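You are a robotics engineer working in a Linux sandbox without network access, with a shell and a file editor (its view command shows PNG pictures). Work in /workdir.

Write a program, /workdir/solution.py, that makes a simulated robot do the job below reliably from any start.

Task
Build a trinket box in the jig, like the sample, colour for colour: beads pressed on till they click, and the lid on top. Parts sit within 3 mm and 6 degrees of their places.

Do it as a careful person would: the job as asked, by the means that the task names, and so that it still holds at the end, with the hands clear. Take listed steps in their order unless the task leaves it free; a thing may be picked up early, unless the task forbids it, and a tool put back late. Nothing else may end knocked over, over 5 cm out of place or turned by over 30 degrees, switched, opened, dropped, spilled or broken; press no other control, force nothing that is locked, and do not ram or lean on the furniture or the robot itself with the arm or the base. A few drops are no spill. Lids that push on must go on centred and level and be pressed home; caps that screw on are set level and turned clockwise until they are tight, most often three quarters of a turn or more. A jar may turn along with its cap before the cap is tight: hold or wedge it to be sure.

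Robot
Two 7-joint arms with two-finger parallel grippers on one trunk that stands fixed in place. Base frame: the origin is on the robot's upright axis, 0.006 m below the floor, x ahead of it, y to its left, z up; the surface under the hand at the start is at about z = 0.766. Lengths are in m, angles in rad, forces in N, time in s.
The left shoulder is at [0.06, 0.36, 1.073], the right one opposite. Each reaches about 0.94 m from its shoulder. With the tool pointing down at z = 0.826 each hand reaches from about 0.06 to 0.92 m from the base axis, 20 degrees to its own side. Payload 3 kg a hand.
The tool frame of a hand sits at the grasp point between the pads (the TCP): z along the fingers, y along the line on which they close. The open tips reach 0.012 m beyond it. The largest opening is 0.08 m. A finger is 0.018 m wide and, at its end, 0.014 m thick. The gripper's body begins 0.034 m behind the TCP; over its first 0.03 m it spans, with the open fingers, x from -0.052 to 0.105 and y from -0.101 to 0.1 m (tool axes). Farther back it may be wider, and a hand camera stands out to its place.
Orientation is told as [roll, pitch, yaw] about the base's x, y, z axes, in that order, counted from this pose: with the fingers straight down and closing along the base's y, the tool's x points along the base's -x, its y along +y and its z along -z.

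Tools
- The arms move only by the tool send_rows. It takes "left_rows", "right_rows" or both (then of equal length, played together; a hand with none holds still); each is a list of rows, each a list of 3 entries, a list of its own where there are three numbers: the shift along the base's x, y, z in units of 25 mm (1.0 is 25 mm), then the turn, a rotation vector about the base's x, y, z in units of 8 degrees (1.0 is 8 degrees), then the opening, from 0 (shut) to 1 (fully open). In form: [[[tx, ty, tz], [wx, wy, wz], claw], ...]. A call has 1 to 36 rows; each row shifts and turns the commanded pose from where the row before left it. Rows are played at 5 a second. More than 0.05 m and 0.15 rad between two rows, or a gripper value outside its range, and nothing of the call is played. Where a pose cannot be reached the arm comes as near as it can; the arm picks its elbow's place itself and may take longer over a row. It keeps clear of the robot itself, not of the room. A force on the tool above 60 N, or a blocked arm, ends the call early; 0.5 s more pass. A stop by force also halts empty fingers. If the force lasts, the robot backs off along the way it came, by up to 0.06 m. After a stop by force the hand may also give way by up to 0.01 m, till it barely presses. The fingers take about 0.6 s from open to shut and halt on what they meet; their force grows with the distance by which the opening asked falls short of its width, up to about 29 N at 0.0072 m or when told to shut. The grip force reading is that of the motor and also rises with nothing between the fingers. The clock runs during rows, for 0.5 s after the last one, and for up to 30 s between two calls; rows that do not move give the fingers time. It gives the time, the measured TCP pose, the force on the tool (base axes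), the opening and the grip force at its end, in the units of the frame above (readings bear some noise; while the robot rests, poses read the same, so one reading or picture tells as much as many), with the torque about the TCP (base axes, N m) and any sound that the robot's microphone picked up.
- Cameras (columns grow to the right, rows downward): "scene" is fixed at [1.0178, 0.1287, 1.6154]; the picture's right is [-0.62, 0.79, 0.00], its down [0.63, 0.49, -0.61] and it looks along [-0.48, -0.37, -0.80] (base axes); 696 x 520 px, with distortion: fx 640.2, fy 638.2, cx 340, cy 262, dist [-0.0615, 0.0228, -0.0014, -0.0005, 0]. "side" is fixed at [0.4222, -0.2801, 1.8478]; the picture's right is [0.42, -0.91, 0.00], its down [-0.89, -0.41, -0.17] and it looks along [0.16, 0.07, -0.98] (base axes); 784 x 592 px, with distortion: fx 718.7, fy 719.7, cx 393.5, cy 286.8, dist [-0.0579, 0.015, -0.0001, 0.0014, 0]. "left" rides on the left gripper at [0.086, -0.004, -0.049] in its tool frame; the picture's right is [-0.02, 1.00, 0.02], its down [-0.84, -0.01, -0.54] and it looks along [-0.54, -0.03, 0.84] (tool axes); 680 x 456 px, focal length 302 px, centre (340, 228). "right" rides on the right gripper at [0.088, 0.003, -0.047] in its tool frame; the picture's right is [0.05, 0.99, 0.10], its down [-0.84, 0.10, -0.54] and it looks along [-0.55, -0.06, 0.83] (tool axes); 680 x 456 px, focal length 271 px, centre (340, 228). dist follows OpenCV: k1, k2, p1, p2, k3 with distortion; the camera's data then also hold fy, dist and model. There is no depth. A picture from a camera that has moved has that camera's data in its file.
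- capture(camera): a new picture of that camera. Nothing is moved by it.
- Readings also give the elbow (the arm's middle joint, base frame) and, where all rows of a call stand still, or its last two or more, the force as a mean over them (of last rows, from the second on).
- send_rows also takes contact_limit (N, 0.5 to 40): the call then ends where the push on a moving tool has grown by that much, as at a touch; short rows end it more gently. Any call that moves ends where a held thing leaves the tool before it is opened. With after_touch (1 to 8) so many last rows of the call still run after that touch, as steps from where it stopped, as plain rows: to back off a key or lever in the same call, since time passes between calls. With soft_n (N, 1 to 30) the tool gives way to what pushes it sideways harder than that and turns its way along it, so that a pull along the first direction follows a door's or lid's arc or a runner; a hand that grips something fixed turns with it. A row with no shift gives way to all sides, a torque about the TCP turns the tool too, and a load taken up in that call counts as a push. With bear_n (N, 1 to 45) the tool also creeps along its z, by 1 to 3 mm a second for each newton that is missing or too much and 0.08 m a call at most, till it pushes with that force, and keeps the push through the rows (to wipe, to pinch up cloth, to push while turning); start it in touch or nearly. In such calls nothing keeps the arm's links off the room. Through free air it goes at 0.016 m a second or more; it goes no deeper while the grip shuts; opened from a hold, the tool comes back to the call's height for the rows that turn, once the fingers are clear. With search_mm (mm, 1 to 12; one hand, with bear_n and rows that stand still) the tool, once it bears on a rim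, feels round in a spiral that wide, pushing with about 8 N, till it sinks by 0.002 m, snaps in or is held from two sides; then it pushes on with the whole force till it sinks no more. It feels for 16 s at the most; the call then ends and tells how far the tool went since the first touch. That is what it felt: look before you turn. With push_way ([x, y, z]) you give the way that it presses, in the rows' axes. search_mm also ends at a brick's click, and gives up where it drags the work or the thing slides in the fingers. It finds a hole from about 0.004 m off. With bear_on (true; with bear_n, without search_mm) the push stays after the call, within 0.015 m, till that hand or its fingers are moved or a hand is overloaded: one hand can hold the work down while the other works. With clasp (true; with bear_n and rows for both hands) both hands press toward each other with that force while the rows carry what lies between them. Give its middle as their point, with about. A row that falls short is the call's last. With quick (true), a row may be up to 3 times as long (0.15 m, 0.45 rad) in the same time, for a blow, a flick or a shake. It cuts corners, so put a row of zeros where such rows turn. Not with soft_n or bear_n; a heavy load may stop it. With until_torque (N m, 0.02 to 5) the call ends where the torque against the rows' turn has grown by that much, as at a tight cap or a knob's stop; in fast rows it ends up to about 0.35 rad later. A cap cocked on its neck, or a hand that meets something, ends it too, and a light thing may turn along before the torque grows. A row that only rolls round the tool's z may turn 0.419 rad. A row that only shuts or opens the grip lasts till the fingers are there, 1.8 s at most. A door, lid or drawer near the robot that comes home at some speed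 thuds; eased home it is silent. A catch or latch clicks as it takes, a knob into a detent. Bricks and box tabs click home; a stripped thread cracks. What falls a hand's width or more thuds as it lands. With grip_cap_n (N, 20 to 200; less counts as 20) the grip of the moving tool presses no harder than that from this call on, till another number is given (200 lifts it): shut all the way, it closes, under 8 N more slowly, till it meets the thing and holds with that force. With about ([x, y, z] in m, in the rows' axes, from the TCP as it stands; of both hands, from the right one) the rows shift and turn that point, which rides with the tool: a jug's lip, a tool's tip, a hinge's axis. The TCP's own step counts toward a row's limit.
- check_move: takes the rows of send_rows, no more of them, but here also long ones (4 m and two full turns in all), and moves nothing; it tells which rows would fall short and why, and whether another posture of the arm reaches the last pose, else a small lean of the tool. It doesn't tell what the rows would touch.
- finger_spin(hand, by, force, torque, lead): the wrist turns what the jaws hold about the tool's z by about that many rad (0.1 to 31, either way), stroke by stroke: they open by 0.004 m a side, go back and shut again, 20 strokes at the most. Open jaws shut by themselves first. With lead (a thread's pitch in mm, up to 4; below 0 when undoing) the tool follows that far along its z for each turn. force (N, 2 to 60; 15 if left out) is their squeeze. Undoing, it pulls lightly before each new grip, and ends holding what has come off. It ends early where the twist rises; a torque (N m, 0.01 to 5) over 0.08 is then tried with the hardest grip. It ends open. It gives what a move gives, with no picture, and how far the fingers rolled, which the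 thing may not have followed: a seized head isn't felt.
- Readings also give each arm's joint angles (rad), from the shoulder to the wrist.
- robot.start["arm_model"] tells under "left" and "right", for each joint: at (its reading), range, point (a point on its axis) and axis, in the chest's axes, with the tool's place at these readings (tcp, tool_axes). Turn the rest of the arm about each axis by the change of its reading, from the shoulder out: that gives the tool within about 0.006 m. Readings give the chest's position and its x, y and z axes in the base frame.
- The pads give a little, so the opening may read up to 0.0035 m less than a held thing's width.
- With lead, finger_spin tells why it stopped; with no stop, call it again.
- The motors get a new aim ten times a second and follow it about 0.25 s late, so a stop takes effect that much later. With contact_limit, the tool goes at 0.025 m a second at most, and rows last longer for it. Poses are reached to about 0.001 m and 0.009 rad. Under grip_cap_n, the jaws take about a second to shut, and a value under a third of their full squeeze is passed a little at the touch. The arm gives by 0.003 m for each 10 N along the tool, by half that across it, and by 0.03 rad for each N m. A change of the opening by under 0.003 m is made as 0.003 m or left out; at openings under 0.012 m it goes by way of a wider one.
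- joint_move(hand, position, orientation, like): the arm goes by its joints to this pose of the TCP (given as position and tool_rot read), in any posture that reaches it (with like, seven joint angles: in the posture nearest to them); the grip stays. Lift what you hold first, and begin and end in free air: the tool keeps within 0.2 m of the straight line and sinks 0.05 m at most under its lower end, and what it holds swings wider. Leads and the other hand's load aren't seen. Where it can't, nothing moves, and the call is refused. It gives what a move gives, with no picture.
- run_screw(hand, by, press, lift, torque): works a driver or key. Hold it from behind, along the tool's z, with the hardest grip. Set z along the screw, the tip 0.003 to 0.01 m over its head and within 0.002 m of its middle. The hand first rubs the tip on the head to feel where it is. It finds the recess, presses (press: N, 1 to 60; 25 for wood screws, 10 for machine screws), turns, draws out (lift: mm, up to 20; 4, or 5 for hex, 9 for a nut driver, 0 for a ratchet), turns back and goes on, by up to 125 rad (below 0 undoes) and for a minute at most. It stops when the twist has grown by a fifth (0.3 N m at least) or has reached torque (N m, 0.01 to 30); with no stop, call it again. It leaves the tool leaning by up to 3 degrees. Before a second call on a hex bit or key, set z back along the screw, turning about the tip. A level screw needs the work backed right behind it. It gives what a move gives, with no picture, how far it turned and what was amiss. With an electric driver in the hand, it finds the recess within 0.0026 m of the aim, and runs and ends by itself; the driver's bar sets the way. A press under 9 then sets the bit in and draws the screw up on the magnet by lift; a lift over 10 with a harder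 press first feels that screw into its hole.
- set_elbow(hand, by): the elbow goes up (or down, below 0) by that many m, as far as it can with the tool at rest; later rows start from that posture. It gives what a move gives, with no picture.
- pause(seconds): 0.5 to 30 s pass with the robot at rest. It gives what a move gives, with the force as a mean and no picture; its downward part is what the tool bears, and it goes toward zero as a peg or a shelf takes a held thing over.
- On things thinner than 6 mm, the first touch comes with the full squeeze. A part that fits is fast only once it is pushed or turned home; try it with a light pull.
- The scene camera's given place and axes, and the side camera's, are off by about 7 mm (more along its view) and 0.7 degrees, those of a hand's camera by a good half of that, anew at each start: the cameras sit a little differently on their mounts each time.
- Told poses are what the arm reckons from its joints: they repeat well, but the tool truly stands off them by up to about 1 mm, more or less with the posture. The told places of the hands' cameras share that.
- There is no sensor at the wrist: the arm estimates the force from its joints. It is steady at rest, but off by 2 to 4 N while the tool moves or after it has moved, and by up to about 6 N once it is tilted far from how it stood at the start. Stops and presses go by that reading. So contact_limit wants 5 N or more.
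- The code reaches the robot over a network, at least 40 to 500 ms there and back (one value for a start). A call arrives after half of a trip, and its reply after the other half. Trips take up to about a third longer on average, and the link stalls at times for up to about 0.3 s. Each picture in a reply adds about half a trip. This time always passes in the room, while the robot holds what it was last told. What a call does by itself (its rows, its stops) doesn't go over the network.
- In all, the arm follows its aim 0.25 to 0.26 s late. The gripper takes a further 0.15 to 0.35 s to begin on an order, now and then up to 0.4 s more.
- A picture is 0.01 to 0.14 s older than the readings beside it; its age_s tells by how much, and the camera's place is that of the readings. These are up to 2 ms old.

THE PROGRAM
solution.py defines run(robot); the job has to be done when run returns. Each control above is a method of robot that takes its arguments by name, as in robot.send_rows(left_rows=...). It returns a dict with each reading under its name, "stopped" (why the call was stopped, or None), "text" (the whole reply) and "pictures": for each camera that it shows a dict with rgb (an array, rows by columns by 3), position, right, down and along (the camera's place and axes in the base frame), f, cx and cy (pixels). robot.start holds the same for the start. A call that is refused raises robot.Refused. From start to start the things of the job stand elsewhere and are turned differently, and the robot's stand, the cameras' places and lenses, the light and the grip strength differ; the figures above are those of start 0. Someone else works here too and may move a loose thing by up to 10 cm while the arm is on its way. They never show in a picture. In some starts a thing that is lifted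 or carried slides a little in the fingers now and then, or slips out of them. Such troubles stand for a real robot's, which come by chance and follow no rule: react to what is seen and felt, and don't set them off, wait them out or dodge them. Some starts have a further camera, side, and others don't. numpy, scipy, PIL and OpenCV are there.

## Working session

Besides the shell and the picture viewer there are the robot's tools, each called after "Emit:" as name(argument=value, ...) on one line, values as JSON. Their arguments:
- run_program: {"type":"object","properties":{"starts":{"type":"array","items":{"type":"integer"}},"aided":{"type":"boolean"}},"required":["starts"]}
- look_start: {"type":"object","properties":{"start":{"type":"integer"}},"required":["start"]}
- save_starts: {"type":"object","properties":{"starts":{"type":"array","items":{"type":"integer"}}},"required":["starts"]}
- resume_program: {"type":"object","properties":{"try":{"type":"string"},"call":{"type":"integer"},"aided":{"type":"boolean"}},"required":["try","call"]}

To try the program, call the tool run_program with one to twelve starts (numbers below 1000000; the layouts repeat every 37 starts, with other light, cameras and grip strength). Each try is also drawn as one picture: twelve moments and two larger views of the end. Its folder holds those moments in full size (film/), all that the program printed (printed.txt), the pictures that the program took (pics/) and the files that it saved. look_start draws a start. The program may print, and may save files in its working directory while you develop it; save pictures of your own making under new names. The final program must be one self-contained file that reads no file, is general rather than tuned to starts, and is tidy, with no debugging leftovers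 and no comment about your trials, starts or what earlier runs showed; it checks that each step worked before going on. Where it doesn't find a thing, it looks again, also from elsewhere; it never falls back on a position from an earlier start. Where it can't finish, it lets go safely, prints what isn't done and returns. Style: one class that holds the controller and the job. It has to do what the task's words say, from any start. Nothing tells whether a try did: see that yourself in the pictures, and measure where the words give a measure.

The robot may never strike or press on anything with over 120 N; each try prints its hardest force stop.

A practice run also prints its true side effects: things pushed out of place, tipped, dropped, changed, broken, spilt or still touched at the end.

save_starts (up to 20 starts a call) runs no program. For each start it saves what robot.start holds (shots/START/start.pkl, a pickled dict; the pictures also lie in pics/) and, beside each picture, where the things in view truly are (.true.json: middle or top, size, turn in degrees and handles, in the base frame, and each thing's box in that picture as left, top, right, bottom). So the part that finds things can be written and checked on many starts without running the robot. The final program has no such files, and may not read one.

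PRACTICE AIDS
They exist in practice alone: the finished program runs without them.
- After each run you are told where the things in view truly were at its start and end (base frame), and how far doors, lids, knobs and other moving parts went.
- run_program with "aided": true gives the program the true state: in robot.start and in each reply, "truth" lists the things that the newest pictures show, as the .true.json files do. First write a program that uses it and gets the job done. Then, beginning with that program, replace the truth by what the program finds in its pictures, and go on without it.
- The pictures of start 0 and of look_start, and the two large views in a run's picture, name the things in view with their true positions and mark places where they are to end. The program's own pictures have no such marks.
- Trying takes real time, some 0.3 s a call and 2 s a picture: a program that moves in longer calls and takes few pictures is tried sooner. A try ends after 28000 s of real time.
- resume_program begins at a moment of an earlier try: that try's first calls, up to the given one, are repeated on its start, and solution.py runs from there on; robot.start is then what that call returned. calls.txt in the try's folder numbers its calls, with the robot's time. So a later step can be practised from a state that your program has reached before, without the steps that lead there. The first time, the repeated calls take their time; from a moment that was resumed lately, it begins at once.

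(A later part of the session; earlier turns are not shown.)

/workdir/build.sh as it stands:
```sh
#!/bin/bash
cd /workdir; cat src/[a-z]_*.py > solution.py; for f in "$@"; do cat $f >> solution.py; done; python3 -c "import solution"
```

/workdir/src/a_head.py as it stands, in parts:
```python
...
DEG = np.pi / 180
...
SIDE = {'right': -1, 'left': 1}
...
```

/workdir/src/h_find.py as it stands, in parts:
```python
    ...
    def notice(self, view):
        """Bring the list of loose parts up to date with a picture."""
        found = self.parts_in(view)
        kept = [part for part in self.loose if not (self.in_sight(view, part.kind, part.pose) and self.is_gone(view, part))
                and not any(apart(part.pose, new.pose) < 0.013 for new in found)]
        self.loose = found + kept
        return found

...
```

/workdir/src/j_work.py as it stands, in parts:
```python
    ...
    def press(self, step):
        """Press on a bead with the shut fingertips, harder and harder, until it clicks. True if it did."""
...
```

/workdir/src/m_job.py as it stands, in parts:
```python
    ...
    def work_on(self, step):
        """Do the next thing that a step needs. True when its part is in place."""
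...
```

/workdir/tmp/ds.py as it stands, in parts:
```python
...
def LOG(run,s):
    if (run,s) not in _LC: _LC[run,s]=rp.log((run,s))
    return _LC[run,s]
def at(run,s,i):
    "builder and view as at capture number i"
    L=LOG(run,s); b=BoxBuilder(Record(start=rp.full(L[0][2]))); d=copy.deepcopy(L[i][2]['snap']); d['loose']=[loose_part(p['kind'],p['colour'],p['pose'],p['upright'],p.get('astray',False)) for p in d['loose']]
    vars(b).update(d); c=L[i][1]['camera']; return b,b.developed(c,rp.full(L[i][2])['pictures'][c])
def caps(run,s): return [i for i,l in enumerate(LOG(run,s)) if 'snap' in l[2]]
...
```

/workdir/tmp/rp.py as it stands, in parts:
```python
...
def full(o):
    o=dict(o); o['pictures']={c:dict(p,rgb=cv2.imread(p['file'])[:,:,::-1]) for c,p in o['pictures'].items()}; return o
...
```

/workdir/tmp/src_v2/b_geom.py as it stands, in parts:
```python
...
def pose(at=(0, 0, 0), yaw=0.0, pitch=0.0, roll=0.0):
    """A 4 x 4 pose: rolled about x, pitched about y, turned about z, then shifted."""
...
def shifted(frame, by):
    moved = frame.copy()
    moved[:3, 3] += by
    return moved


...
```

```bash
cd /workdir && cat src/h_find.py src/i_plan.py
```

```text
    # ------------------------------------------------------------ the loose parts and the sample

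    def solids(self, kind, frame):
        return [(frame @ self.in_metres(middle), half * self.scale) for middle, half in DRAWINGS[kind].solids]

    def standing(self, steps=None):
        """The solids of the jig, of what is built in it, and of the sample."""
        boxes = self.solids('jig', self.jig) + self.solids('floor', self.floor)
        for step in self.built if steps is None else steps:
            boxes += self.solids(step.kind, self.seat_of(step))
        return boxes + ([] if self.sample is None else self.solids('sample', self.sample))

    def measure(self, view, kind, guess, search=8):
        """A thing's pose on a level by its edges, and the share of them that was found."""
        small = 'bead' in kind
        x, share = fit([(view, DRAWINGS[kind], lambda x: inv(view.frame) @ self.sized(guess @ pose(x[:3], x[3])))],
                       [2.5 * MM, 2.5 * MM, 0.3 * MM, (10 if small else 3) * DEG], search, spacing=1 if small else 2)
        return guess @ pose(x[:3], x[3]), share

    def by_holes(self, view, bar, along=25, across=7):
        """A bar's pose, slid to where its holes show best, and how much darker than their rims they are."""
        grid = level_grid([(-HOLE - along - 5, HOLE + along + 6), (-across - 5, across + 6)], BAR_HEIGHT, 1.0)
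        light = np.log(read(view.rgb, project(view, apply(self.sized(bar), grid))).sum(2) + 30)
        rim = (abs(np.hypot(*np.mgrid[-5:6, -5:6]) - 4.6) < 0.5).astype(np.uint8)
        spot = np.maximum(cv2.erode(light, rim) - cv2.blur(light, (3, 3)), 0)[5:-5, 5:-5]
        both = (spot[:-2 * HOLE] + spot[2 * HOLE:]) / 2
        i, j = np.unravel_index(both.argmax(), both.shape)
        return bar @ pose(np.array([i - along, j - across, 0]) * self.scale), both.max()

    def in_sight(self, view, kind, frame):
        """Whether a picture would show a thing at this pose whole and from well above."""
        points = np.vstack([corners(box) for box in self.solids(kind, frame)])
        return (apart(frame, view.frame) < SIGHT * (view.frame[2, 3] - self.table)
                and read_at(view, view.clear, points).min() > 0.5)

    def shows_hole(self, view, end):
        """Whether a bead's end, a pose whose z points out of it, has the hole; None if the picture cannot tell."""
        eye = apply(inv(end), view.frame[:3, 3])
        if eye[2] < 0.4 * norm(eye):
            return None
        middle, rim = (read_at(view, view.rgb, apply(self.sized(end), ring(radius, 0))).sum(1) for radius in (1, 5.2))
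        return bool(middle.mean() < 0.8 * np.percentile(rim, 25))

    def bead_in(self, view, guess):
        """A bead's pose, the share of its edges and whether it is upright. If it lies, x points to its top."""
        at, share = self.measure(view, 'bead', guess)
        tries = [self.measure(view, 'lying bead', guess @ pose(yaw=yaw * DEG), 5) for yaw in range(0, 360, 30) if share < 0.85]
        lying, better = max(tries, key=lambda result: result[1], default=(None, 0))
        if better < share + 0.1:
            return at, share, not self.shows_hole(view, raised(at, BEAD_HEIGHT * self.scale))
        end, other = self.in_metres(LYING) @ pose(pitch=np.pi), lying @ pose(yaw=np.pi)
        if self.shows_hole(view, other @ end) or self.shows_hole(view, lying @ end) is False:
            lying = other
        return lying, better, False

    def bar_in(self, view, guess):
        """A bar's pose, the share of its edges and whether its holes point up."""
        at, share = self.measure(view, 'bar', guess)
        slid, depth = self.by_holes(view, at)
        if depth > 0.12:
            return *self.measure(view, 'bar', slid, search=0), True
        return *self.measure(view, 'edgewise bar', at), False

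    def examined(self, view, kind, colour, guess):
        """The part that lies at about this pose, if there is one."""
        if kind == 'lid':
            at, share, upright = *self.measure(view, kind, guess), True
        else:
            at, share, upright = self.bar_in(view, guess) if kind == 'bar' else self.bead_in(view, guess)
        if share < 0.66 or not self.in_sight(view, kind, at):
            return None
        if colour == 'red':
            top = apply(self.sized(at), np.c_[patch(70, 1), np.full(70, BAR_HEIGHT)])
            is_pink = pinkness(read_at(view, view.balanced, top)) @ read_at(view, view.colours['red'], top) > 0
            colour = 'pink' if is_pink else 'purple'
        return loose_part(kind, colour, at, upright)

    def parts_in(self, view):
        """The loose parts that a picture shows well."""
        found = []
        area = around(view.frame, SIGHT * (view.frame[2, 3] - self.table) + 0.07)
        for kind, colour, pattern, height, turn_step, room, most in SOUGHT:
            boxes = self.standing() + [box for part in found for box in self.solids(part.kind, part.pose)]
            matched = match(view, pattern, area, self.table + height * self.scale, self.scale,
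                            np.arange(0, 180, turn_step) * DEG, blanked(view, boxes, MM))
            for _, guess in peaks(matched, 0.5, np.multiply(room, MM), most + 3):
                guess = raised(guess, -height * self.scale)
                ahead, aside, _ = apply(inv(self.jig), guess[:3, 3])
                if abs(ahead) < 0.22 and abs(aside) < 0.52 and self.in_sight(view, kind, guess):
                    found += filter(None, [self.examined(view, kind, colour, guess)])
        return found

    def is_gone(self, view, part):
        """Whether a picture shows bare paper where a part was."""
        middle = patch(9 if part.kind == 'bead' else 100, 3)
        points = apply(self.sized(part.pose), np.c_[middle, np.full(len(middle), 9)])
        seen = read_at(view, blanked(view, self.standing(), MM), points)
        return seen.mean() > 0.3 and read_at(view, view.colours['paper'], points) @ seen > 0.25 * seen.sum()

    def notice(self, view):
        """Bring the list of loose parts up to date with a picture."""
        found = self.parts_in(view)
        kept = [part for part in self.loose if not (self.in_sight(view, part.kind, part.pose) and self.is_gone(view, part))
                and not any(apart(part.pose, new.pose) < 0.013 for new in found)]
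        self.loose = found + kept
        return found

    def forget(self, part):
        self.loose = [other for other in self.loose if other is not part]

    def sample_in(self, view):
        """The sample's pose by one picture, and the share of its edges that bear it out."""
        matched = match(view, SAMPLE_PATTERN, WORK_AREA, self.table + (CARD + 74) * self.scale, self.scale,
                        np.arange(0, 180, 5) * DEG, step=3 * MM)
        return max([self.measure(view, 'sample', raised(guess, -74 * self.scale) @ pose(yaw=turn), search=12)
                    for _, guess in peaks(matched, 0.45, (0.1, 0.1), 2) for turn in (0, np.pi / 2)],
                   key=lambda result: result[1], default=(None, 0.0))

    def layer_votes(self, view):
        """For each layer of the sample and each colour: how much of it a picture shows on the sample's sides."""
        votes = np.zeros((len(COLOURS), len(COLOURS)))
        for layer, side in product(range(len(COLOURS)), (-1, 1)):
            bar = self.sample @ self.in_metres(bar_seat(layer, side))
            face = apply(self.sized(bar), np.c_[patch(64, 1, (0, side * BAR_WIDTH / 2)), np.full(64, BAR_HEIGHT / 2)])
            to_eye = view.frame[:3, 3] - face.mean(0)
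            if side * bar[:3, 1] @ to_eye > 0.3 * norm(to_eye):
                seen = {name: read_at(view, view.colours[name] * view.clear, face) for name in ('red', 'plain', 'green')}
                pink = pinkness(read_at(view, view.balanced, face)) > 0.3
                seen.update(pink=seen['red'] * pink, purple=seen['red'] * ~pink)
                votes[layer] += [seen[colour].mean() for colour in COLOURS]
        return votes

    def read_sample(self, views):
        """Find the sample, look at its sides, and give the colours of its layers from the bottom up."""
        sightings = [self.sample_in(view) for view in views]
        self.sample = max(sightings, key=lambda result: result[1])[0]
        if self.sample is None:
            return None
        hand = 'left' if self.sample[1, 3] > self.jig[1, 3] else 'right'
        ahead = bearing(hand, self.sample[:3, 3])
        facing = ahead + wrapped(yaw_of(self.sample) - ahead, np.pi / 2)
        close = []
        for turn in (0, 90, -90, 20, 70):
            yaw = facing + SIDE[hand] * turn * DEG
            foot = apply(pose(self.sample[:3, 3], yaw), (-0.05, 0, 0.02))
            close.append(self.look_at(hand, foot, tool_pose(foot, yaw, -8 * DEG), 0.15))
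            sightings.append(self.sample_in(close[-1]))
            self.sample, share = max(sightings, key=lambda result: result[1])
            votes = sum(self.layer_votes(view) for view in close)
            ranked = sorted((votes[range(len(order)), order].sum(), order) for order in permutations(range(len(COLOURS))))
            dbg('sample', share, self.sample[:3, 3], votes)
            if share > 0.5 and ranked[-1][0] - ranked[-2][0] > 1.3:
                return [COLOURS[index] for index in ranked[-1][1]]
        return None

    def overview(self, hand, ahead, aside, turn=0):
        """Take note of the parts around a place, given from the jig's middle; gives the picture."""
        point = apply(self.jig, (ahead, aside, 0))
        self.claw[hand] = 1.0
        view = self.look_at(hand, point, tool_pose(point, yaw_of(self.jig) + turn * DEG, 12 * DEG), 0.23)
        self.notice(view)
        return view

    def survey(self, hand):
        """Look over a hand's side of the table; gives the pictures."""
        return [self.overview(hand, -0.085, SIDE[hand] * aside) for aside in (0.0, 0.16, 0.31)]

    def clutter_in(self, views):
        """Points on whatever stands behind the jig: all there that is neither paper nor a dark mat."""
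        grid = apply(self.jig, level_grid([(0.105, 0.3), (-0.55, 0.3)], 0, 5 * MM))
        paper, dark = False, 0
        for view in views:
            at = project(view, grid)
            seen = read(view.clear, at) * (norm(grid - view.frame[:3, 3], axis=2) < 2.4 * (view.frame[2, 3] - self.table))
            paper |= cv2.erode(read(view.colours['paper'], at) * seen, np.ones((3, 3))) > 0.5
            dark += seen * (cv2.blur(read(view.colours['dark'], at), (3, 3)) - 0.5)
        taken = cv2.morphologyEx((~paper & (dark <= 0)).astype(np.uint8), cv2.MORPH_OPEN, np.ones((7, 7)), borderValue=0)
        feet = grid[::2, ::2][taken[::2, ::2] > 0]
        return np.vstack([feet + (0, 0, z) for z in np.linspace(0.01, CLUTTER_HEIGHT, 5)])

    # ------------------------------------------------------------ planning
    # A plan tells which hand comes down on which part and how (take), and what is done then (action).

    def obstacles(self, near, but=None):
        """Points on everything around a pose, except on one loose part."""
        boxes = self.standing() + [box for part in self.loose if part is not but for box in self.solids(part.kind, part.pose)]
        points = np.vstack([filled([(middle, half + MM) for middle, half in boxes if half[2] > MM]), self.clutter])
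        return points[norm(points - near[:3, 3], axis=1) < 0.3]

    def room_around(self, kind, frame, points):
        return clearance(self.solids(kind, pose()), apply(inv(frame), points))

    def effort(self, hand, tool, gap, points):
        """The cost of having the tool at a pose."""
        cost = strain(hand, tool)
        if cost == np.inf or apply(tool, HAND_CORNERS)[:, 2].min() < self.table - MM:
            return np.inf
        return cost + crowding(hand_room(hand, tool, gap, points))

    def hold(self, part, hand, grip, points, skews=(0,)):
        """The best way for a hand to have this grip on a loose part: the tool's pose and the opening."""
        best = NO_WAY
        for skew, turn in product(skews, grip.turns):
            square = part.pose @ pose(yaw=turn * DEG) @ grip.tool
            tool = pose(square[:3, 3], skew * DEG) @ shifted(square, -square[:3, 3])
            least = strain(hand, tool) + 0.2 * abs(skew)
            if least >= best.cost or skew and self.room_around(part.kind, tool @ inv(grip.tool), points) < 2 * MM:
                continue
            width = (GRIP_WIDTH[part.kind] * self.scale + 0.02 * abs(np.sin(skew * DEG))) / np.cos(skew * DEG)
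            for spare, tightness in ((0.014, 0), (0.008, 0.5), (0.004, 2)):
                if least + tightness < best.cost:
                    cost = tightness + 0.2 * abs(skew) + self.effort(hand, tool, width + spare, points)
                    best = cheapest([best, Record(cost=cost, tool=tool, opening=width + spare, part=tool @ inv(grip.tool))])
        return best

    def around_seat(self, step):
        """The obstacles around a seat; a bead's own dowel is none."""
        seat = self.seat_of(step)
        points = self.obstacles(seat)
        if step.kind == 'bead':
            local = apply(inv(seat), points)
            points = points[(local[:, 2] > 2 * MM) & (norm(local[:, :2], axis=1) > 0.01)]
        return points

    def fitting(self, step, hand, grip, points):
        """The best way to bring a part to its seat with this grip: its turn and roll, and how far it slides by itself."""
        seat, best = self.seat_of(step), NO_WAY
        entry = self.entry_height(step)
        opening = GRIP_WIDTH[step.kind] * self.scale + RELEASE
        for roll, turn in product(ROLLS[step.kind], grip.turns):
            tilt = pose(yaw=turn * DEG, roll=roll * DEG)
            if roll:
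                slides = [entry - TIP_DEPTH]
            else:
                slides = np.arange(0, max(MM, entry - 0.014), 3 * MM) if step.kind == 'bar' else [0.0]
            for slide in slides:
                tool = raised(seat, slide) @ tilt @ grip.tool
                cost = max(strain(hand, tool), strain(hand, raised(tool, entry + HOVER - slide)))
                cost += 100 * slide + 0.4 * abs(roll) + (20 if roll else 0)
                if cost < best.cost:
                    cost += crowding(hand_room(hand, tool, opening, points))
                    best = cheapest([best, Record(cost=cost, tilt=tilt, slide=slide, rolled=bool(roll))])
        return best

    def fittings(self, step):
        """All hands and grips with which a step can be done, the best first."""
        points = self.around_seat(step)
        ways = [(hand, grip, self.fitting(step, hand, grip, points)) for hand in SIDE for grip in GRIPS[step.kind] if grip.firm]
        return ranked(Record(cost=grip.cost + way.cost, hand=hand, grip=grip, way=way) for hand, grip, way in ways)

    def takings(self, part, points):
        """All hands and grips with which a part can be taken up, the best first."""
        grips = RIGHTING_GRIPS if part.kind == 'bead' and not part.upright else []
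        ways = [(hand, grip, self.hold(part, hand, grip, points, SKEWS[part.kind]))
                for hand in SIDE for grip in grips + GRIPS[part.kind]]
        return ranked(Record(cost=grip.cost + take.cost + (2 * DETOUR if grips and not grip.laid else 0),
                             hand=hand, grip=grip, take=take) for hand, grip, take in ways)

    def direct_plan(self, part, points, fittings):
        """The best plan that brings a part straight to its seat."""
        best = NO_WAY
        for option in fittings:
            extra = option.cost - fittings[0].cost
            if extra < min(best.cost, DETOUR):
                take = self.hold(part, option.hand, option.grip, points)
                best = cheapest([best, Record(cost=extra + take.cost, action='fit', part=part, hand=option.hand,
                                              grip=option.grip, take=take, way=option.way)])
        return best

    def stroke_plan(self, part, points, opening, strokes):
        """The best of some strokes, each given by its own cost, the tool's poses and where it shifts the part."""
        best = NO_WAY
        for (cost, path, shift), hand in product(strokes, SIDE):
            for tool in path:
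                cost += self.effort(hand, tool, opening, points) if cost < best.cost else 0
            best = cheapest([best, Record(cost=cost, action='stroke', part=part, hand=hand, path=path[1:], shift=shift,
                                          take=Record(tool=path[0], opening=opening))])
        return best

    def tipping_plan(self, part, points):
        """The best plan that tips a bar from its edge onto its face: one pad sweeps it over, rising as it goes."""
        strokes = []
        for option, turn, side in product(GRIPS['bar'], (0, np.pi), (-1, 1)):
            across = side * part.pose[:3, 1]
            start = shifted(part.pose @ pose(yaw=turn) @ option.tool, 0.007 * across)
            strokes.append((option.cost, [start, shifted(start, 0.019 * across + (0, 0, 0.013))], 0.013 * across))
        return self.stroke_plan(part, points, 0.032, strokes)

    def dragging_plan(self, part, points):
        """The best plan that draws a bar into the open with the shut fingertips on its top."""
        near = cKDTree(points[:, :2])
        axis = apply(self.sized(part.pose), np.outer(np.linspace(-50, 50, 26), (1, 0, 0)))

        def room(shift):
            return near.query((axis + shift)[:, :2])[0].min()

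        def gain(shift):
            ahead = apply(inv(self.jig), axis + shift)[:, 0]
            if ahead.min() < PAPER[0][0] or min(room(shift * k / 8) for k in range(9)) < min(room(0), 0.01) - MM / 2:
                return -np.inf
            return min(room(shift), 0.04) - 0.4 * max(0, ahead.mean()) - 0.1 * norm(shift)

        shift = max((length * pose(yaw=way * DEG)[:3, 0] for way in ALL_ROUND for length in (0.02, 0.035, 0.06)), key=gain)
        strokes = []
        for lean, offset, yaw in product((12, 28, 45), (0, -20, 20, -40, 40), range(0, 360, 30)):
            touch = part.pose @ tool_pose(np.multiply((offset, 0, BAR_HEIGHT), self.scale), yaw * DEG, lean * DEG)
            start = touch @ pose((0.009, 0, -0.012))
            pressed = raised(start, -4 * MM)
            strokes.append((2 * DETOUR + 0.03 * lean + 0.1 * abs(offset), [start, pressed, shifted(pressed, shift)], shift))
        return self.stroke_plan(part, points[points[:, 2] > part.pose[2, 3] + 8 * MM], 0.0, strokes) if gain(shift) > -np.inf else NO_WAY

    def onward_plan(self, part, points, fittings):
        """The best plan for a part without moving it elsewhere first."""
        if part.astray or not part.upright and part.kind != 'bar':
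            return NO_WAY
        return self.direct_plan(part, points, fittings) if part.upright else self.tipping_plan(part, points)

    def free_places(self, part):
        """Poses on the paper where a part would have room, each with the obstacles around it."""
        points = np.vstack([self.obstacles(self.jig @ pose((0, aside, 0)), part) for aside in (-0.2, 0.2)])
        grid = apply(self.jig, level_grid(PAPER, 0, 0.01))
        room = np.minimum(cKDTree(points[:, :2]).query(grid[..., :2])[0], 0.08) - 0.1 * norm(grid - part.pose[:3, 3], axis=2)
        room -= 0.1 * abs(apply(inv(self.jig), grid)[..., 0] + 0.09)
        for _, spot in peaks((grid, room + 1, 0 * room), 0.5, (0.035, 0.035), 24):
            near = points[norm(points - spot[:3, 3], axis=1) < 0.25]
            for yaw in range(0, 1 if part.kind == 'bead' else 180, 15):
                place = spot @ pose(yaw=yaw * DEG)
                outline = np.vstack([corners(box) for box in self.solids(part.kind, inv(self.jig) @ place)])
                if outline[:, 0].min() > PAPER[0][0] - 0.012 and self.room_around(part.kind, place, near) > 0.012:
                    yield place, near

    def relay_plan(self, part, points, fittings):
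        """The best plan that lays a part down elsewhere, where it is easy to go on with."""
        best, takings = NO_WAY, self.takings(part, points)[:8]
        for place, near in self.free_places(part) if takings else ():
            moved = loose_part(part.kind, part.colour, place, part.upright or part.kind == 'bead')
            onward = min(self.onward_plan(moved, near, fittings[:8]).cost, 3 * DETOUR)
            for option in takings:
                cost = DETOUR + onward + option.cost
                if cost < best.cost:
                    put = self.hold(moved, option.hand, option.grip.laid or option.grip, near)
                    best = cheapest([best, Record(cost=cost + put.cost, action='lay', part=part, hand=option.hand,
                                                  grip=option.grip, take=option.take, put=put)])
            if best.cost < DETOUR + takings[0].cost + 1:
                break
        return best

    def plan_for(self, parts, fittings):
        """The best plan for any of these parts; the roundabout ones are only sought when they may be better."""
        cases = [(part, self.obstacles(part.pose, part)) for part in parts]
        plans = [self.onward_plan(part, points, fittings) for part, points in cases]
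        if cheapest(plans).cost > DETOUR:
            plans += [self.relay_plan(part, points, fittings) for part, points in cases]
        if cheapest(plans).cost > 2 * DETOUR:
            plans += [self.dragging_plan(part, points) for part, points in cases if part.kind == 'bar']
        return ranked(plans)

    def spare_place(self):
        """The best way to lay the held part on the table."""
        held, best = self.held, NO_WAY
        for place, near in self.free_places(loose_part(held.kind, held.colour, self.tool(held.hand) @ held.pose)):
            best = cheapest([best, self.hold(loose_part(held.kind, held.colour, place), held.hand, self.present_grip(), near)])
            if best.cost < 1:
                break
        if best is NO_WAY:
            raise Mishap(f'there is no room to lay the {held.kind} down')
        return best

    def present_grip(self):
        return Record(tool=inv(self.held.pose), turns=GRIPS[self.held.kind][0].turns)
```

```bash
cd /workdir && cat src/j_work.py src/m_job.py src/dev.py
```

```text
    # ------------------------------------------------------------ handling parts

    def reach_for(self, hand, part, tool, opening):
        """Bring the open fingers down around a part, making sure on the way that it is still there."""
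        self.claw[hand] = opening / FULL_GAP
        self.travel(hand, raised(tool, 0.09))
        if self.lower(hand, raised(tool, 0.03)) > 3 * MM or self.is_gone(self.look(hand), part):
            raise Mishap(f'the {part.kind} is not as it was')
        if self.lower(hand, tool) > 3 * MM or apart(self.tool(hand), tool) > 4 * MM:
            raise Mishap(f'something was in the way to the {part.kind}')

    def take(self, plan):
        """Take a part and lift it."""
        hand, part = plan.hand, plan.part
        self.reach_for(hand, part, plan.take.tool, plan.take.opening)
        self.set_gap(hand, 0)
        dbg('gap', self.gap(hand), 'tool err', (self.tool(hand) - plan.take.tool)[:3, 3] * 1000)
        if not -5 * MM < self.gap(hand) - GRIP_WIDTH[part.kind] * self.scale < MM:
            self.set_gap(hand, plan.take.opening)
            raise Mishap(f'the fingers missed the {part.kind}')
        self.held = Record(hand=hand, kind=part.kind, colour=part.colour,
                           pose=inv(self.tool(hand)) @ plan.take.tool @ inv((plan.grip.laid or plan.grip).tool))
        self.forget(part)
        self.rise(hand, self.safe_height(self.aim[hand]))
        self.check_grip(self.look(hand), unsure=True)

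    def stroke(self, plan):
        """Tip or drag a bar."""
        self.reach_for(plan.hand, plan.part, plan.take.tool, plan.take.opening)
        for tool in plan.path:
            self.move(plan.hand, tool, 5 * MM, rest=1)
            dbg('stroke', ((self.tool(plan.hand) - tool)[:3, 3] * 1000).round(1), self.state[plan.hand + '_ft_force'])
        plan.part.pose = shifted(plan.part.pose, plan.shift)
        self.rise(plan.hand)

    def safe_height(self, tool):
        """The least height over the table at which the tool and the held part, over this place, clear everything."""
        held, points = self.held, self.obstacles(tool)
        sag = tool[2, 3] - min(corners(box)[:, 2].min() for box in self.solids(held.kind, tool @ held.pose))
        points, height = points[points[:, 2] > self.table + CARRY_HEIGHT], sag + CARRY_HEIGHT + 0.08
        while height > sag + CARRY_HEIGHT + MM:
            lower = within_reach(held.hand, raised(tool, self.table + height - 0.008 - tool[2, 3]))
            if min(hand_room(held.hand, lower, 0.016, points), self.room_around(held.kind, lower @ held.pose, points)) < 0.011:
                break
            height -= 0.008
        return height

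    def carry(self, to, via=()):
        """Carry the held part to a pose, no higher than the things on the way demand, so that it cannot fall far."""
        hand, start = self.held.hand, self.aim[self.held.hand]
        stops = [raised(tool, start[2, 3] - tool[2, 3]) for tool in (start, *via, to)]
        path = [tool for a, b in zip(stops, stops[1:]) for tool in glide(hand, a, b, 0.022)]
        heights = maximum_filter1d([self.safe_height(tool) for tool in path], 3)
        heights = np.minimum(np.maximum.accumulate(heights), np.maximum.accumulate(heights[::-1])[::-1])
        rows = np.arange(len(path))
        heights = (heights - 0.02 * abs(rows - rows[:, None])).max(1)
        path = [within_reach(hand, raised(tool, self.table + height - tool[2, 3])) for tool, height in zip(path, heights)]
        self.go(hand, glide(hand, start, path[0], 0.02) + path[1:] + glide(hand, path[-1], to, 0.016), 2)

    def let_go(self, opening):
        hand, self.held = self.held.hand, None
        self.set_gap(hand, opening)
        self.rise(hand)

    def grip_in(self, view, guess, play):
        """The held part's pose in the tool's frame by its edges, and the share of them that was found."""
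        kind, to_camera = self.held.kind, inv(self.mount[self.held.hand])
        x, share = fit([(view, DRAWINGS[kind], lambda x: to_camera @ self.sized(guess @ pose(x[:3], *x[3:])))],
                       PLAY[kind] * play, search=10 * play, spacing=0.7 if kind == 'bead' else 1.5)
        return guess @ pose(x[:3], *x[3:]), share

    def check_grip(self, view, unsure=False):
        """Measure how the held part sits between the fingers; what it hides is then left out of the picture."""
        held = self.held
        if self.gap(held.hand) < 5 * MM:
            raise Mishap(f'the {held.kind} slipped out')
        at, share = self.grip_in(view, held.pose, 1)
        if unsure or share < 0.7:
            guesses = [(held.pose, 3)]
            if held.kind == 'bar':
                guesses.append((inv(view.tool) @ self.by_holes(view, view.tool @ at, 20, 1)[0], 1))
            other, better = max((self.grip_in(view, *guess) for guess in guesses), key=lambda result: result[1])
            if better > share + 0.04:
                at, share = other, better
        change = inv(held.pose) @ at
        dbg('in hand', round(share, 2), (change[:3, 3] * 1000).round(2), (Rotation.from_matrix(change[:3, :3]).as_rotvec() / DEG).round(2))
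        if share > 0.55:
            held.pose = at
        view.in_front += [(middle, half + 2 * MM) for middle, half in self.solids(held.kind, inv(self.mount[held.hand]) @ held.pose)]

    def check_floor(self, view):
        """Measure where the floor lies in the jig."""
        drawing = assembled([(DRAWINGS['floor'], pose())] + [(bar_drawing(drilled=False) if step.kind == 'bar'
                                                              else DRAWINGS[step.kind], step.seat) for step in self.built])
        guess = raised(self.floor, self.table - self.floor[2, 3])
        x, share = fit([(view, drawing, lambda x: inv(view.frame) @ self.sized(guess @ pose(x[:3], x[3])))],
                       [1.2 * MM, 1.2 * MM, 0.4 * MM, 0.7 * DEG], search=8)
        dbg('floor', round(share, 2), (x[:3] * 1000).round(2), round(x[3] / DEG, 2))
        if share > 0.4:
            self.floor = guess @ pose(x[:3], x[3])

    def check_both(self):
        view = self.look(self.held.hand)
        self.check_grip(view)
        self.check_floor(view)

    def put_down(self, put):
        """Lay the held part on the table."""
        held = self.held
        above = put.part @ inv(held.pose)
        self.carry(raised(above, self.table + self.safe_height(above) - above[2, 3]))
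        self.check_grip(self.look(held.hand))
        left = self.lower(held.hand, put.part @ inv(held.pose))
        if left > 6 * MM:
            raise Mishap(f'something lies where the {held.kind} was to go')
        self.loose.append(loose_part(held.kind, held.colour, put.part))
        self.let_go(put.opening)

    # ------------------------------------------------------------ fitting parts

    def tool_over(self, step, way, height, aside=(0, 0)):
        """The tool's pose that has the held part at a height over its seat."""
        return self.seat_of(step) @ pose((*np.multiply(aside, MM), height)) @ way.tilt @ inv(self.held.pose)

    def height_over(self, step):
        """How far the held part, at its higher end, is over its seat."""
        reach = 0 if step.kind == 'bead' else HOLE * self.scale
        ends = apply(self.tool(self.held.hand) @ self.held.pose, [(-reach, 0, 0), (reach, 0, 0)])
        return ends[:, 2].max() - self.seat_of(step)[2, 3]

    def refitted(self, step, plan):
        """The planned way to the seat, or a new one if the part sits otherwise in the fingers."""
        tool = inv(self.held.pose)
        if norm((tool - plan.grip.tool)[:3, 3]) < 3 * MM and norm(turn_between(tool, plan.grip.tool)) < 3 * DEG:
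            return plan.way
        way = self.fitting(step, plan.hand, self.present_grip(), self.around_seat(step))
        dbg('refit', way.cost, plan.way.cost)
        if way.cost > plan.way.cost + DETOUR:
            raise Mishap(f'the {step.kind} sits badly in the fingers')
        return way

    def round_the_box(self, hand, to):
        """Poses that lead a bead to its corner outside of the walls, so that it cannot fall into the box."""
        start, end = (complex(*(tool - self.floor)[:2, 3]) for tool in (self.aim[hand], to))
        sweep, straight = np.angle(end / start), glide(hand, self.aim[hand], to, 0.01)
        count = int(abs(sweep) / (50 * DEG))
        spots = [(share, 0.11 * np.exp(1j * (np.angle(start) + share * sweep))) for share in np.arange(1, count + 1) / (count + 0.7)]
        return [shifted(tool, (spot.real, spot.imag, 0) + (self.floor - tool)[:3, 3])
                for share, spot in spots for tool in [straight[int(share * len(straight))]]]

    def try_on(self, step, plan, aside):
        """Line the held part up over its seat and lower it as far as the hand goes along. True if it went on."""
        hand, entry = plan.hand, self.entry_height(step)
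        for _ in range(3):
            way = self.refitted(step, plan)
            self.move(hand, self.tool_over(step, way, entry + HOVER), 8 * MM, rest=3)
            self.check_both()
            dbg('hover off', ((self.tool(hand) - self.tool_over(step, way, entry + HOVER))[:3, 3] * 1000).round(2))
            if apart(self.tool(hand), self.tool_over(step, way, 0)) < 1.2 * MM:
                break
        depth = TIP_DEPTH if way.rolled else 2 * TIP_DEPTH
        self.move(hand, self.tool_over(step, way, entry + HOVER / 2, aside), rest=1)
        self.lower(hand, self.tool_over(step, way, entry - depth, aside), 2 * MM)
        self.check_grip(self.look(hand))
        dbg('entered', round((self.height_over(step) - entry + depth) * 1000, 1), self.state[hand + '_ft_force'], bool(self.state['stopped']))
        if self.height_over(step) > entry - depth / 2 + MM / 2:
            return False
        if not way.rolled:
            self.lower(hand, raised(self.aim[hand], (way.slide or -2 * MM) - self.height_over(step)))
            dbg('lowered', round(self.height_over(step) * 1000, 1), way.slide, self.state[hand + '_ft_force'], bool(self.state['stopped']))
        return step.kind != 'lid' or self.height_over(step) < 2.5 * MM

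    def install(self, step, plan):
        """Bring the held part to its seat, let it go, and make sure that it sits there."""
        hand, entry = plan.hand, self.entry_height(step)
        above = within_reach(hand, self.tool_over(step, self.refitted(step, plan), entry + 0.016), 0)
        self.carry(above, self.round_the_box(hand, above) if step.kind == 'bead' else ())
        self.check_both()
        self.clicked = False
        for aside in FEELERS:
            if self.try_on(step, plan, aside):
                break
            self.move(hand, raised(self.aim[hand], max(0, entry - self.height_over(step)) + 0.012), 8 * MM)
            self.check_both()
        else:
            raise Mishap(f'the {step.kind} would not go on')
        self.let_go(GRIP_WIDTH[step.kind] * self.scale + RELEASE)
        if not self.is_seated(hand, step):
            raise Mishap(f'the {step.kind} is not in its place')
        if step.kind == 'bead' and not (self.clicked or self.press(step) or self.press(step)):
            self.faults.append('a bead was pressed but did not click')

    def is_seated(self, hand, step):
        """Look, from another side too if need be, whether a part lies in its place."""
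        self.claw[hand] = 1.0
        ahead = bearing(hand, self.floor[:3, 3])
        for yaw in (yaw_of(self.aim[hand]), ahead + 60 * DEG, ahead - 60 * DEG):
            middle = (self.floor[:3, 3] + self.seat_of(step)[:3, 3]) / 2 + (0, 0, 0.02)
            view = self.look_at(hand, middle, tool_pose(middle, yaw, 12 * DEG), 0.155)
            self.check_floor(view)
            view.in_front += [(inv(view.frame) @ frame, half) for frame, half in self.standing()]
            seat = self.seat_of(step)
            at, share = self.measure(view, step.kind, raised(seat, 1.5 * MM) if step.kind == 'bead' else seat, search=6)
            dbg('seated', round(share, 2), ((inv(seat) @ at)[:3, 3] * 1000).round(1), round(yaw_of(inv(seat) @ at) / DEG, 1))
            if share > 0.62 and apart(at, seat) < 2.6 * MM:
                return True
        return False

    def press(self, step):
        """Press on a bead with the shut fingertips, harder and harder, until it clicks. True if it did."""
        middle, points = apply(self.sized(self.seat_of(step)), (0, 0, 10)), self.around_seat(step)

        def cost(hand, tool):
            turn = norm(turn_between(self.aim[hand], tool)) if hand == self.working else 10
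            return self.effort(hand, tool, 0, points) + 10 * (np.pi - tilt_of(tool)) + 0.3 * turn

        hand, tool = min(((hand, tool_pose(middle, yaw * DEG, lean * DEG) @ pose((0, 0, -0.012 - 8 * self.scale)))
                          for hand, yaw, lean in product(SIDE, range(0, 360, 15), range(-20, 31, 5))), key=lambda way: cost(*way))
        self.claw[hand] = 0.0
        self.travel(hand, raised(tool, 0.02))
        self.move(hand, raised(tool, 6 * MM), 8 * MM)
        unloaded = self.state[hand + '_ft_force'][2]
        for _ in range(18):
            off = (self.tool(hand) - tool)[:3, 3]
            dbg('press', (off * 1000).round(1), self.state[hand + '_ft_force'], self.clicked, hand, round(180 - tilt_of(tool) / DEG))
            if self.clicked or self.state[hand + '_ft_force'][2] - unloaded > PRESS or off[2] < -4 * MM:
                break
            self.follow(hand, [shifted(self.aim[hand], (-off[0], -off[1], -3 * MM))], 1)
        self.move(hand, raised(tool, 0.012), 8 * MM, rest=0)
        self.rise(hand)
        if off[2] < -4 * MM:
            raise Mishap('the bead is not on its dowel')
        return self.clicked

    # ------------------------------------------------------------ the job

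    def missing(self):
        """The kinds and colours of the parts that are still needed and whose places are not known."""
        needed, known = (Counter((part.kind, part.colour) for part in parts) for parts in (self.steps[len(self.built):], self.loose))
        return list(needed - known)

    def search(self):
        """Look from one place after another until no part is missing."""
        hands = sorted(SIDE, key=lambda hand: hand != self.working)
        for hand in hands:
            if self.missing():
                self.survey(hand)
        for hand, (ahead, aside, turn) in product(hands, ((0.03, 0.3, 180), (0.05, 0.09, 180), (-0.12, 0.05, 180), (-0.12, 0.42, 0))):
            if self.missing():
                self.overview(hand, ahead, SIDE[hand] * aside, turn)

    def seen_closely(self, plan):
        """The part of a plan, as a close look shows it."""
        part, point = plan.part, plan.part.pose[:3, 3]
        lean = -15 if part.kind == 'bead' and not part.upright else 18
        self.claw[plan.hand] = 1.0
        for turn in (0, 180, 90):
            view = self.look_at(plan.hand, point, tool_pose(point, yaw_of(plan.take.tool) + turn * DEG, lean * DEG))
            for found in self.notice(view):
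                if found.kind == part.kind and apart(found.pose, part.pose) < 0.013:
                    return found
            if not any(other is part for other in self.loose):
                break
        self.forget(part)
        return None

    def work_on(self, step):
        """Do the next thing that a step needs. True when its part is in place."""
        self.search()
        fittings = self.fittings(step)
        parts = [part for part in self.loose if part.astray] or [part for part in self.loose if alike(part, step)]
        plans = self.plan_for(parts, fittings)
        if not plans:
            raise Mishap(f'no {name_of(step)} can be ' + ('taken' if parts else 'found'))
        plan = min(plans, key=lambda plan: plan.cost + 10 * apart(plan.part.pose, self.seat_of(step)))
        if not plan.part.astray:
            part = self.seen_closely(plan)
            if not part or not alike(part, step) or part.upright != plan.part.upright:
                return False
            plan = min(self.plan_for([part], fittings), key=lambda other: other.cost, default=plan)
        dbg('plan', len(self.built), name_of(plan.part), plan.action, plan.hand, plan.action != 'stroke' and plan.grip.name, round(plan.cost, 1), plan.part.pose[:2, 3], plan.part.upright, plan.action == 'fit' and plan.way.rolled)
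        if plan.action == 'stroke':
            self.stroke(plan)
            return False
        self.take(plan)
        if plan.action == 'lay':
            self.put_down(plan.put)
            return False
        self.install(step, plan)
        return True

    def recover(self):
        """After a mishap: get the hand free, and look how things lie around it."""
        hand = self.working
        if self.held and self.gap(hand) < 5 * MM:
            self.held = None
        ahead, aside, _ = apply(inv(self.jig), self.tool(hand)[:3, 3])
        if self.held:
            self.rise(hand, self.safe_height(self.aim[hand]))
            self.put_down(self.spare_place())
        self.rise(hand)
        self.overview(hand, ahead - 0.03, aside)

    def do_step(self, step):
        mishaps, upset = 0, False
        for _ in range(30):
            try:
                if upset:
                    self.recover()
                    upset = False
                if self.work_on(step):
                    return True
            except Mishap as mishap:
                print(f'Part {len(self.built) + 1}: {str(mishap)[:90]}.')
                dbg('MISHAP', mishap)
                mishaps, upset = mishaps + 1, True
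                if mishaps > 2:
                    break
        return False

    def build(self):
        near = self.jig_candidates([self.developed(*item) for item in self.robot.start['pictures'].items()])[0]
        self.calibrate('left', near)
        views = self.survey('left')
        order = self.read_sample(views)
        self.calibrate('right', self.jig)
        views += self.survey('right')
        self.clutter = self.clutter_in(views)
        dbg(order, [(p.kind, p.colour) for p in self.loose])
        self.steps = [Record(kind='bar', colour=colour, seat=bar_seat(layer, side))
                      for layer, colour in enumerate(order) for side in (-1, 1)]
        self.steps += [Record(kind='bead', colour=None, seat=seat) for seat in BEAD_SEATS]
        self.steps += [Record(kind='lid', colour=None, seat=LID_SEAT)]
        for step in self.steps:
            if not self.do_step(step):
                print('not done', len(self.built))
                break
            self.built.append(step)
        print(self.faults)
        for hand in SIDE:
            self.park(hand)


def run(robot):
    BoxBuilder(robot).build()


import pickle as _pickle, time as _time
class _Recorder:
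    def __init__(s, robot):
        s._r = robot; s.start = robot.start; s.Refused = robot.Refused; s._log = [('start', {}, s._slim(robot.start))]
    def _slim(s, o):
        o = dict(o); o['pictures'] = {c: {k: v for k, v in p.items() if k != 'rgb'} for c, p in o.get('pictures', {}).items()}; return o
    def __getattr__(s, name):
        def call(**kw):
            o = getattr(s._r, name)(**kw); s._log.append((name, kw, s._slim(o))); return o
        return call
_plain_run = run
def run(robot):
    global _rec
    _rec = _Recorder(robot); t = _time.time(); c = _time.process_time()
    try: _plain_run(_rec)
    finally:
        _pickle.dump(_rec._log, open('log.pkl', 'wb')); open('dbg.txt', 'w').write('\n'.join(_dbg) + '\n'); print('real', round(_time.time() - t), 'cpu', round(_time.process_time() - c))
_dbg = []; _rec = None
def dbg(*a):
    s = ' '.join(str(np.round(v, 4).tolist()) if isinstance(v, (float, np.ndarray, np.floating)) else str(v) for v in a)
    if _rec is None: print(s)
    else: _dbg.append(f'[{len(_rec._log) - 1}] ' + s)
import copy as _copy
_plain_look = BoxBuilder.look
def _snap(b):
    d = {k: v for k, v in vars(b).items() if k in ('mount', 'scale', 'table', 'jig', 'floor', 'sample', 'held', 'built', 'steps', 'jig_for', 'claw', 'aim', 'working')}
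    d = _copy.deepcopy(d); d['loose'] = [dict(vars(p)) for p in b.loose]; d['clutter'] = b.clutter
    d['state'] = {k: v for k, v in b.state.items() if k != 'pictures'}
    return d
def _look(b, camera):
    v = _plain_look(b, camera)
    if _rec is not None: _rec._log[-1][2]['snap'] = _snap(b)
    elif hasattr(b.robot, 'L') and isinstance(b.robot.L, list): b.robot.L[b.robot.i][2]['snap'] = _snap(b)
    return v
BoxBuilder.look = _look
```

```bash
cd /workdir/tmp && cat ds.py resume.py t17.py show.py tt.py; cat rp.py | head -50
```

```text
import sys,time,pickle; sys.path.insert(0,'/workdir'); sys.path.insert(0,'/workdir/tmp')
import tr, rp; import solution as S; from solution import *
cv2.setNumThreads(1)
np.set_printoptions(precision=2,suppress=True,linewidth=200)
ALL=(0,1,3,4,6,8,10,11,12,13,17,19)
def ds(s):
    r=rp.Replay((6,s)); b=BoxBuilder(r); cal=pickle.load(open(f'/workdir/tmp/cal{s}.pkl','rb'))
    for h in SIDE: b.mount[h]=cal[h][0]
    _,b.jig,b.scale=cal['right']; b.floor=b.jig; b.table=b.jig[2,3]
    caps=[(k['camera'],rp.full(o)['pictures'][k['camera']]) for n,k,o in r.L if n=='capture']
    V=[b.developed(c,p) for c,p in caps]
    return b,V
import copy,os
_LC={}
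def LOG(run,s):
    if (run,s) not in _LC: _LC[run,s]=rp.log((run,s))
    return _LC[run,s]
def at(run,s,i):
    "builder and view as at capture number i"
    L=LOG(run,s); b=BoxBuilder(Record(start=rp.full(L[0][2]))); d=copy.deepcopy(L[i][2]['snap']); d['loose']=[loose_part(p['kind'],p['colour'],p['pose'],p['upright'],p.get('astray',False)) for p in d['loose']]
    vars(b).update(d); c=L[i][1]['camera']; return b,b.developed(c,rp.full(L[i][2])['pictures'][c])
def caps(run,s): return [i for i,l in enumerate(LOG(run,s)) if 'snap' in l[2]]
def overlay(v,items,size=None,centre=None,z=3):
    "items: (drawing, drawing->world)"
    im=cv2.resize(np.clip(v.rgb[:,:,::-1],0,255).astype(np.uint8),None,fx=z,fy=z,interpolation=cv2.INTER_CUBIC); A=[]
    for (d,T),col in zip(items,[(255,0,0),(0,0,255),(0,255,255)]*9):
        P,_=visible_edges(v,d,inv(v.frame)@T,1.5); uv=project(v,apply(T,P)); A.append(uv)
        for u in uv: cv2.circle(im,tuple(((u+0.5)*z-0.5).round().astype(int).tolist()),1,col,-1)
    if size:
        c=(np.vstack(A).mean(0) if centre is None else np.array(centre))*z; im=cv2.getRectSubPix(im,(int(size[0]*z),int(size[1]*z)),tuple(map(float,c)))
    return im
def sheet(ims,cols):
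    ims=list(ims)
    while len(ims)%cols: ims.append(ims[0]*0)
    cv2.imwrite('/workdir/tmp/m.png',np.vstack([np.hstack(ims[i:i+cols]) for i in range(0,len(ims),cols)]))
def quiet(): S.dbg=lambda *a:None
# resume.py body.py run:start:snapcall ... : dev solution that takes the builder's state from a snapshot and runs body(b)
from ds import *
import base64,zlib,subprocess
D=[]
for a in sys.argv[2:]:
    run,s,i=map(int,a.split(':')); L=LOG(run,s); d=dict(L[i][2]['snap']); d.pop('state')
    d['told_mount']=BoxBuilder(Record(start=rp.full(L[0][2]))).told_mount; d['tag']=a; d['clutter']=d['clutter'].astype(np.float32); D.append(d)
open('/workdir/tmp/_res.py','w').write(f'''
import base64,zlib
def _plain_run(robot):
    st=robot.pause(seconds=0.5)
    b=BoxBuilder(Record(start=dict(st,pictures={{h:robot.capture(camera=h)['pictures'][h] for h in SIDE}}))); b.robot=robot
    D=_pickle.loads(zlib.decompress(base64.b64decode({base64.b64encode(zlib.compress(pickle.dumps(D)))!r})))
    d=min(D,key=lambda d:sum(norm(d['aim'][h]-b.tool(h)) for h in SIDE)); d['loose']=[loose_part(p['kind'],p['colour'],p['pose'],p['upright'],p.get('astray',False)) for p in d['loose']]
    vars(b).update(d); body(b)
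'''+open(sys.argv[1]).read())
subprocess.run(['/workdir/build.sh','src/dev.py','tmp/_res.py'])
from ds import *
# smoke test: a robot that goes where told and shows the same picture
class Mock:
    Refused=RuntimeError
    def __init__(s,b,pic): s.b=b; s.pic=pic; s.T={h:b.aim[h].copy() for h in SIDE}; s.n=0
    def send_rows(s,**k):
        st=dict(s.b.state,stopped=None,heard=None); s.n+=1
        for h in SIDE:
            for t,w,c in k.get(h+'_rows',[]):
                assert norm(t)*0.025<0.05 and norm(w)*8*DEG<0.15
                s.T[h]=shifted(s.T[h],np.array(t)*0.025); s.T[h][:3,:3]=Rotation.from_rotvec(np.array(w)*8*DEG).as_matrix()@s.T[h][:3,:3]
            st[h+'_position']=s.T[h][:3,3]; st[h+'_tool_rot']=Rotation.from_matrix((s.T[h]@pose(pitch=-np.pi))[:3,:3]).as_euler('xyz'); st[h+'_finger_gap']=0.0135
        return st
    def capture(s,camera): return {'pictures':{camera:s.pic}}
for i in (62,188,332):
    b,v=at(9,22,i); L=LOG(9,22); b.robot=Mock(b,list(rp.full(L[i][2])['pictures'].values())[0]); b.last_view=v; b.notice(v)
    b.steps=L[caps(9,22)[-1]][2]['snap']['built']+[Record(kind='lid',colour=None,seat=LID_SEAT)]
    S.dbg=lambda *a: print(a[0],end=' ')
    step=b.steps[len(b.built)]
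    try:
        for _ in range(3): b.work_on(step)
    except Mishap as m: print('M',m)
    if step.kind=='bead':
        try: b.press(step)
        except Mishap as m: print('M',m)
        for y in (0.2,-0.2): print([((t-b.floor)[:2,3]*1000).round() for t in b.round_the_box('right',shifted(b.floor@tool_pose((0,0,0.1),0),(-0.05,y/4,0)))])
# show.py cols scale run:start:i,i,i ...
from ds import *
ims=[]; sc=float(sys.argv[2])
for a in sys.argv[3:]:
    r,s,I=a.split(':')
    for i in map(int,I.split(',')):
        L=LOG(int(r),int(s))
        while L[i][0]!='capture': i+=1
        im=cv2.resize(cv2.imread(list(L[i][2]['pictures'].values())[0]['file']),(int(680*sc),int(456*sc)),interpolation=cv2.INTER_AREA); cv2.putText(im,f'{s}:{i}',(5,18),0,0.6,(0,0,255),2); ims.append(im)
sheet(ims,int(sys.argv[1]))
# tt.py run start name i,i,.. : truth of things with name at these calls
from ds import *
L=LOG(int(sys.argv[1]),int(sys.argv[2])); last=set()
for i in map(int,sys.argv[4].split(',')):
    o=L[i][2]; now={(tuple(t['centre']),t['yaw'],t['tilt']) for t in o.get('truth',[]) if sys.argv[3] in t['name']}
    print(i,L[i][0][:4],o.get('right_position'),o.get('right_finger_gap'),o.get('heard'),*(now-last)); last=now or last
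import pickle,glob,cv2,sys,numpy as np
sys.path.insert(0,'/workdir')
def rdir(n): return f'/workdir/runs/{int(n[0]):03d}_start{n[1]}'
def log(n):
    d=rdir(n); L=pickle.load(open(d+'/log.pkl','rb')); F={c:sorted(glob.glob(d+f'/pics/*_{c}.png'),key=lambda f:int(f.split('/')[-1].split('_')[0])) for c in('left','right','scene','side')}
    for name,kw,o in L:
        for c,p in o['pictures'].items(): p['file']=F[c].pop(0) if F[c] else None
    return L
def full(o):
    o=dict(o); o['pictures']={c:dict(p,rgb=cv2.imread(p['file'])[:,:,::-1]) for c,p in o['pictures'].items()}; return o
class End(BaseException): pass
class Replay:
    class Refused(Exception): pass
    def __init__(s,n,stop=None): s.L=log(n); s.i=0; s.start=full(s.L[0][2]); s.stop=stop or len(s.L)-1; s.layout=int(rdir(n).split('start')[1])%37
    def __getattr__(s,name):
        def call(**kw):
            if s.i>=s.stop: raise End()
            if name=='capture':
                while s.L[s.i+1][0]!='capture': s.i+=1
            elif s.L[s.i+1][0]=='capture': return [l for l in s.L[:s.i+1] if l[0]!='capture'][-1][2]
            s.i+=1; return full(s.L[s.i][2])
        return call
```

```bash
cd /workdir && ./build.sh src/dev.py && cd tmp && cat > mock.py <<'E'
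from ds import *
class Mock:
    Refused=RuntimeError
    def __init__(s,b,pic): s.b=b; s.pic=pic; s.T={h:b.aim[h].copy() for h in SIDE}; s.n=0; s.rows=0
    def send_rows(s,**k):
        st=dict(s.b.state,stopped=None,heard=None); s.n+=1
        for h in SIDE:
            for t,w,c in k.get(h+'_rows',[]):
                assert norm(t)*0.025<0.05 and norm(w)*8*DEG<0.15 and 0<=c<=1,(t,w,c); s.rows+=1
                s.T[h]=shifted(s.T[h],np.array(t)*0.025); s.T[h][:3,:3]=Rotation.from_rotvec(np.array(w)*8*DEG).as_matrix()@s.T[h][:3,:3]
            st[h+'_position']=s.T[h][:3,3]; st[h+'_tool_rot']=Rotation.from_matrix((s.T[h]@pose(pitch=-np.pi))[:3,:3]).as_euler('xyz'); st[h+'_finger_gap']=0.0135
        return st
    def capture(s,camera): return {'pictures':{camera:s.pic}}
def mocked(run,s,i):
    b,v=at(run,s,i); L=LOG(run,s); b.robot=Mock(b,list(rp.full(L[i][2])['pictures'].values())[0]); return b,v
E
cat > t17.py <<'E'
from mock import *
C=caps(11,2); L=LOG(11,2)
for n in (0,3,7,8,11,12):
    i=[i for i in C if len(L[i][2]['snap']['built'])==n and L[i][2]['snap']['steps'] and not L[i][2]['snap']['held']][0]
    b,v=mocked(11,2,i); b.notice(v)
    S.dbg=lambda *a: print(*(a if a[0]=='plan' else a[:1]),end=' ')
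    step=b.steps[len(b.built)]; t=time.time()
    b.seen_closely=lambda plan: plan.part
    try:
        for _ in range(3): b.work_on(step)
    except Mishap as m: print('M',m)
    print('t',time.time()-t,b.robot.rows)
    if step.kind=='bead':
        try: b.press(step)
        except Mishap as m: print('M',m)
E
python3 t17.py 2>&1 | cut -c1-400 | tail -30
```

```text
plan 0 purple bar fit right (10, 2, 8, 0) 0.3 [ 0.77 -0.01] True False gap in hand in hand floor in hand floor hover off in hand entered lowered floor seated floor seated floor seated M the bar is not in its place
t 1.479905366897583 204
plan 3 plain bar fit right (0, 2, 8, 0) 0.0 [ 0.79 -0.53] True False gap in hand in hand floor in hand floor hover off in hand entered lowered floor seated floor seated floor seated M the bar is not in its place
t 0.9315357208251953 161
plan 7 pink bar fit right (0, 2, 8, 0) 0.0 [ 0.7  -0.47] True False gap in hand in hand floor in hand floor hover off in hand entered lowered floor seated floor seated floor seated M the bar is not in its place
t 0.9927544593811035 156
plan 8 bead fit right (8, 2, 0, 0) 0.0 [ 0.68 -0.22] True False gap in hand in hand floor in hand floor hover off in hand entered lowered floor seated floor seated floor seated M the bead is not in its place
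t 1.3390982151031494 181
press press press press press M the bead is not on its dowel
plan 11 bead fit right (0, 2, 0, 0) 0.0 [0.6  0.09] True False gap in hand in hand floor in hand floor hover off in hand entered lowered floor seated floor seated floor seated M the bead is not in its place
t 1.1061866283416748 149
press press press press press M the bead is not on its dowel
plan 12 lid fit right (10, 14, 0, 0) 0.0 [ 0.65 -0.35] True False gap in hand in hand floor in hand floor hover off in hand entered lowered floor seated floor seated floor seated M the lid is not in its place
t 0.921802282333374 133
```

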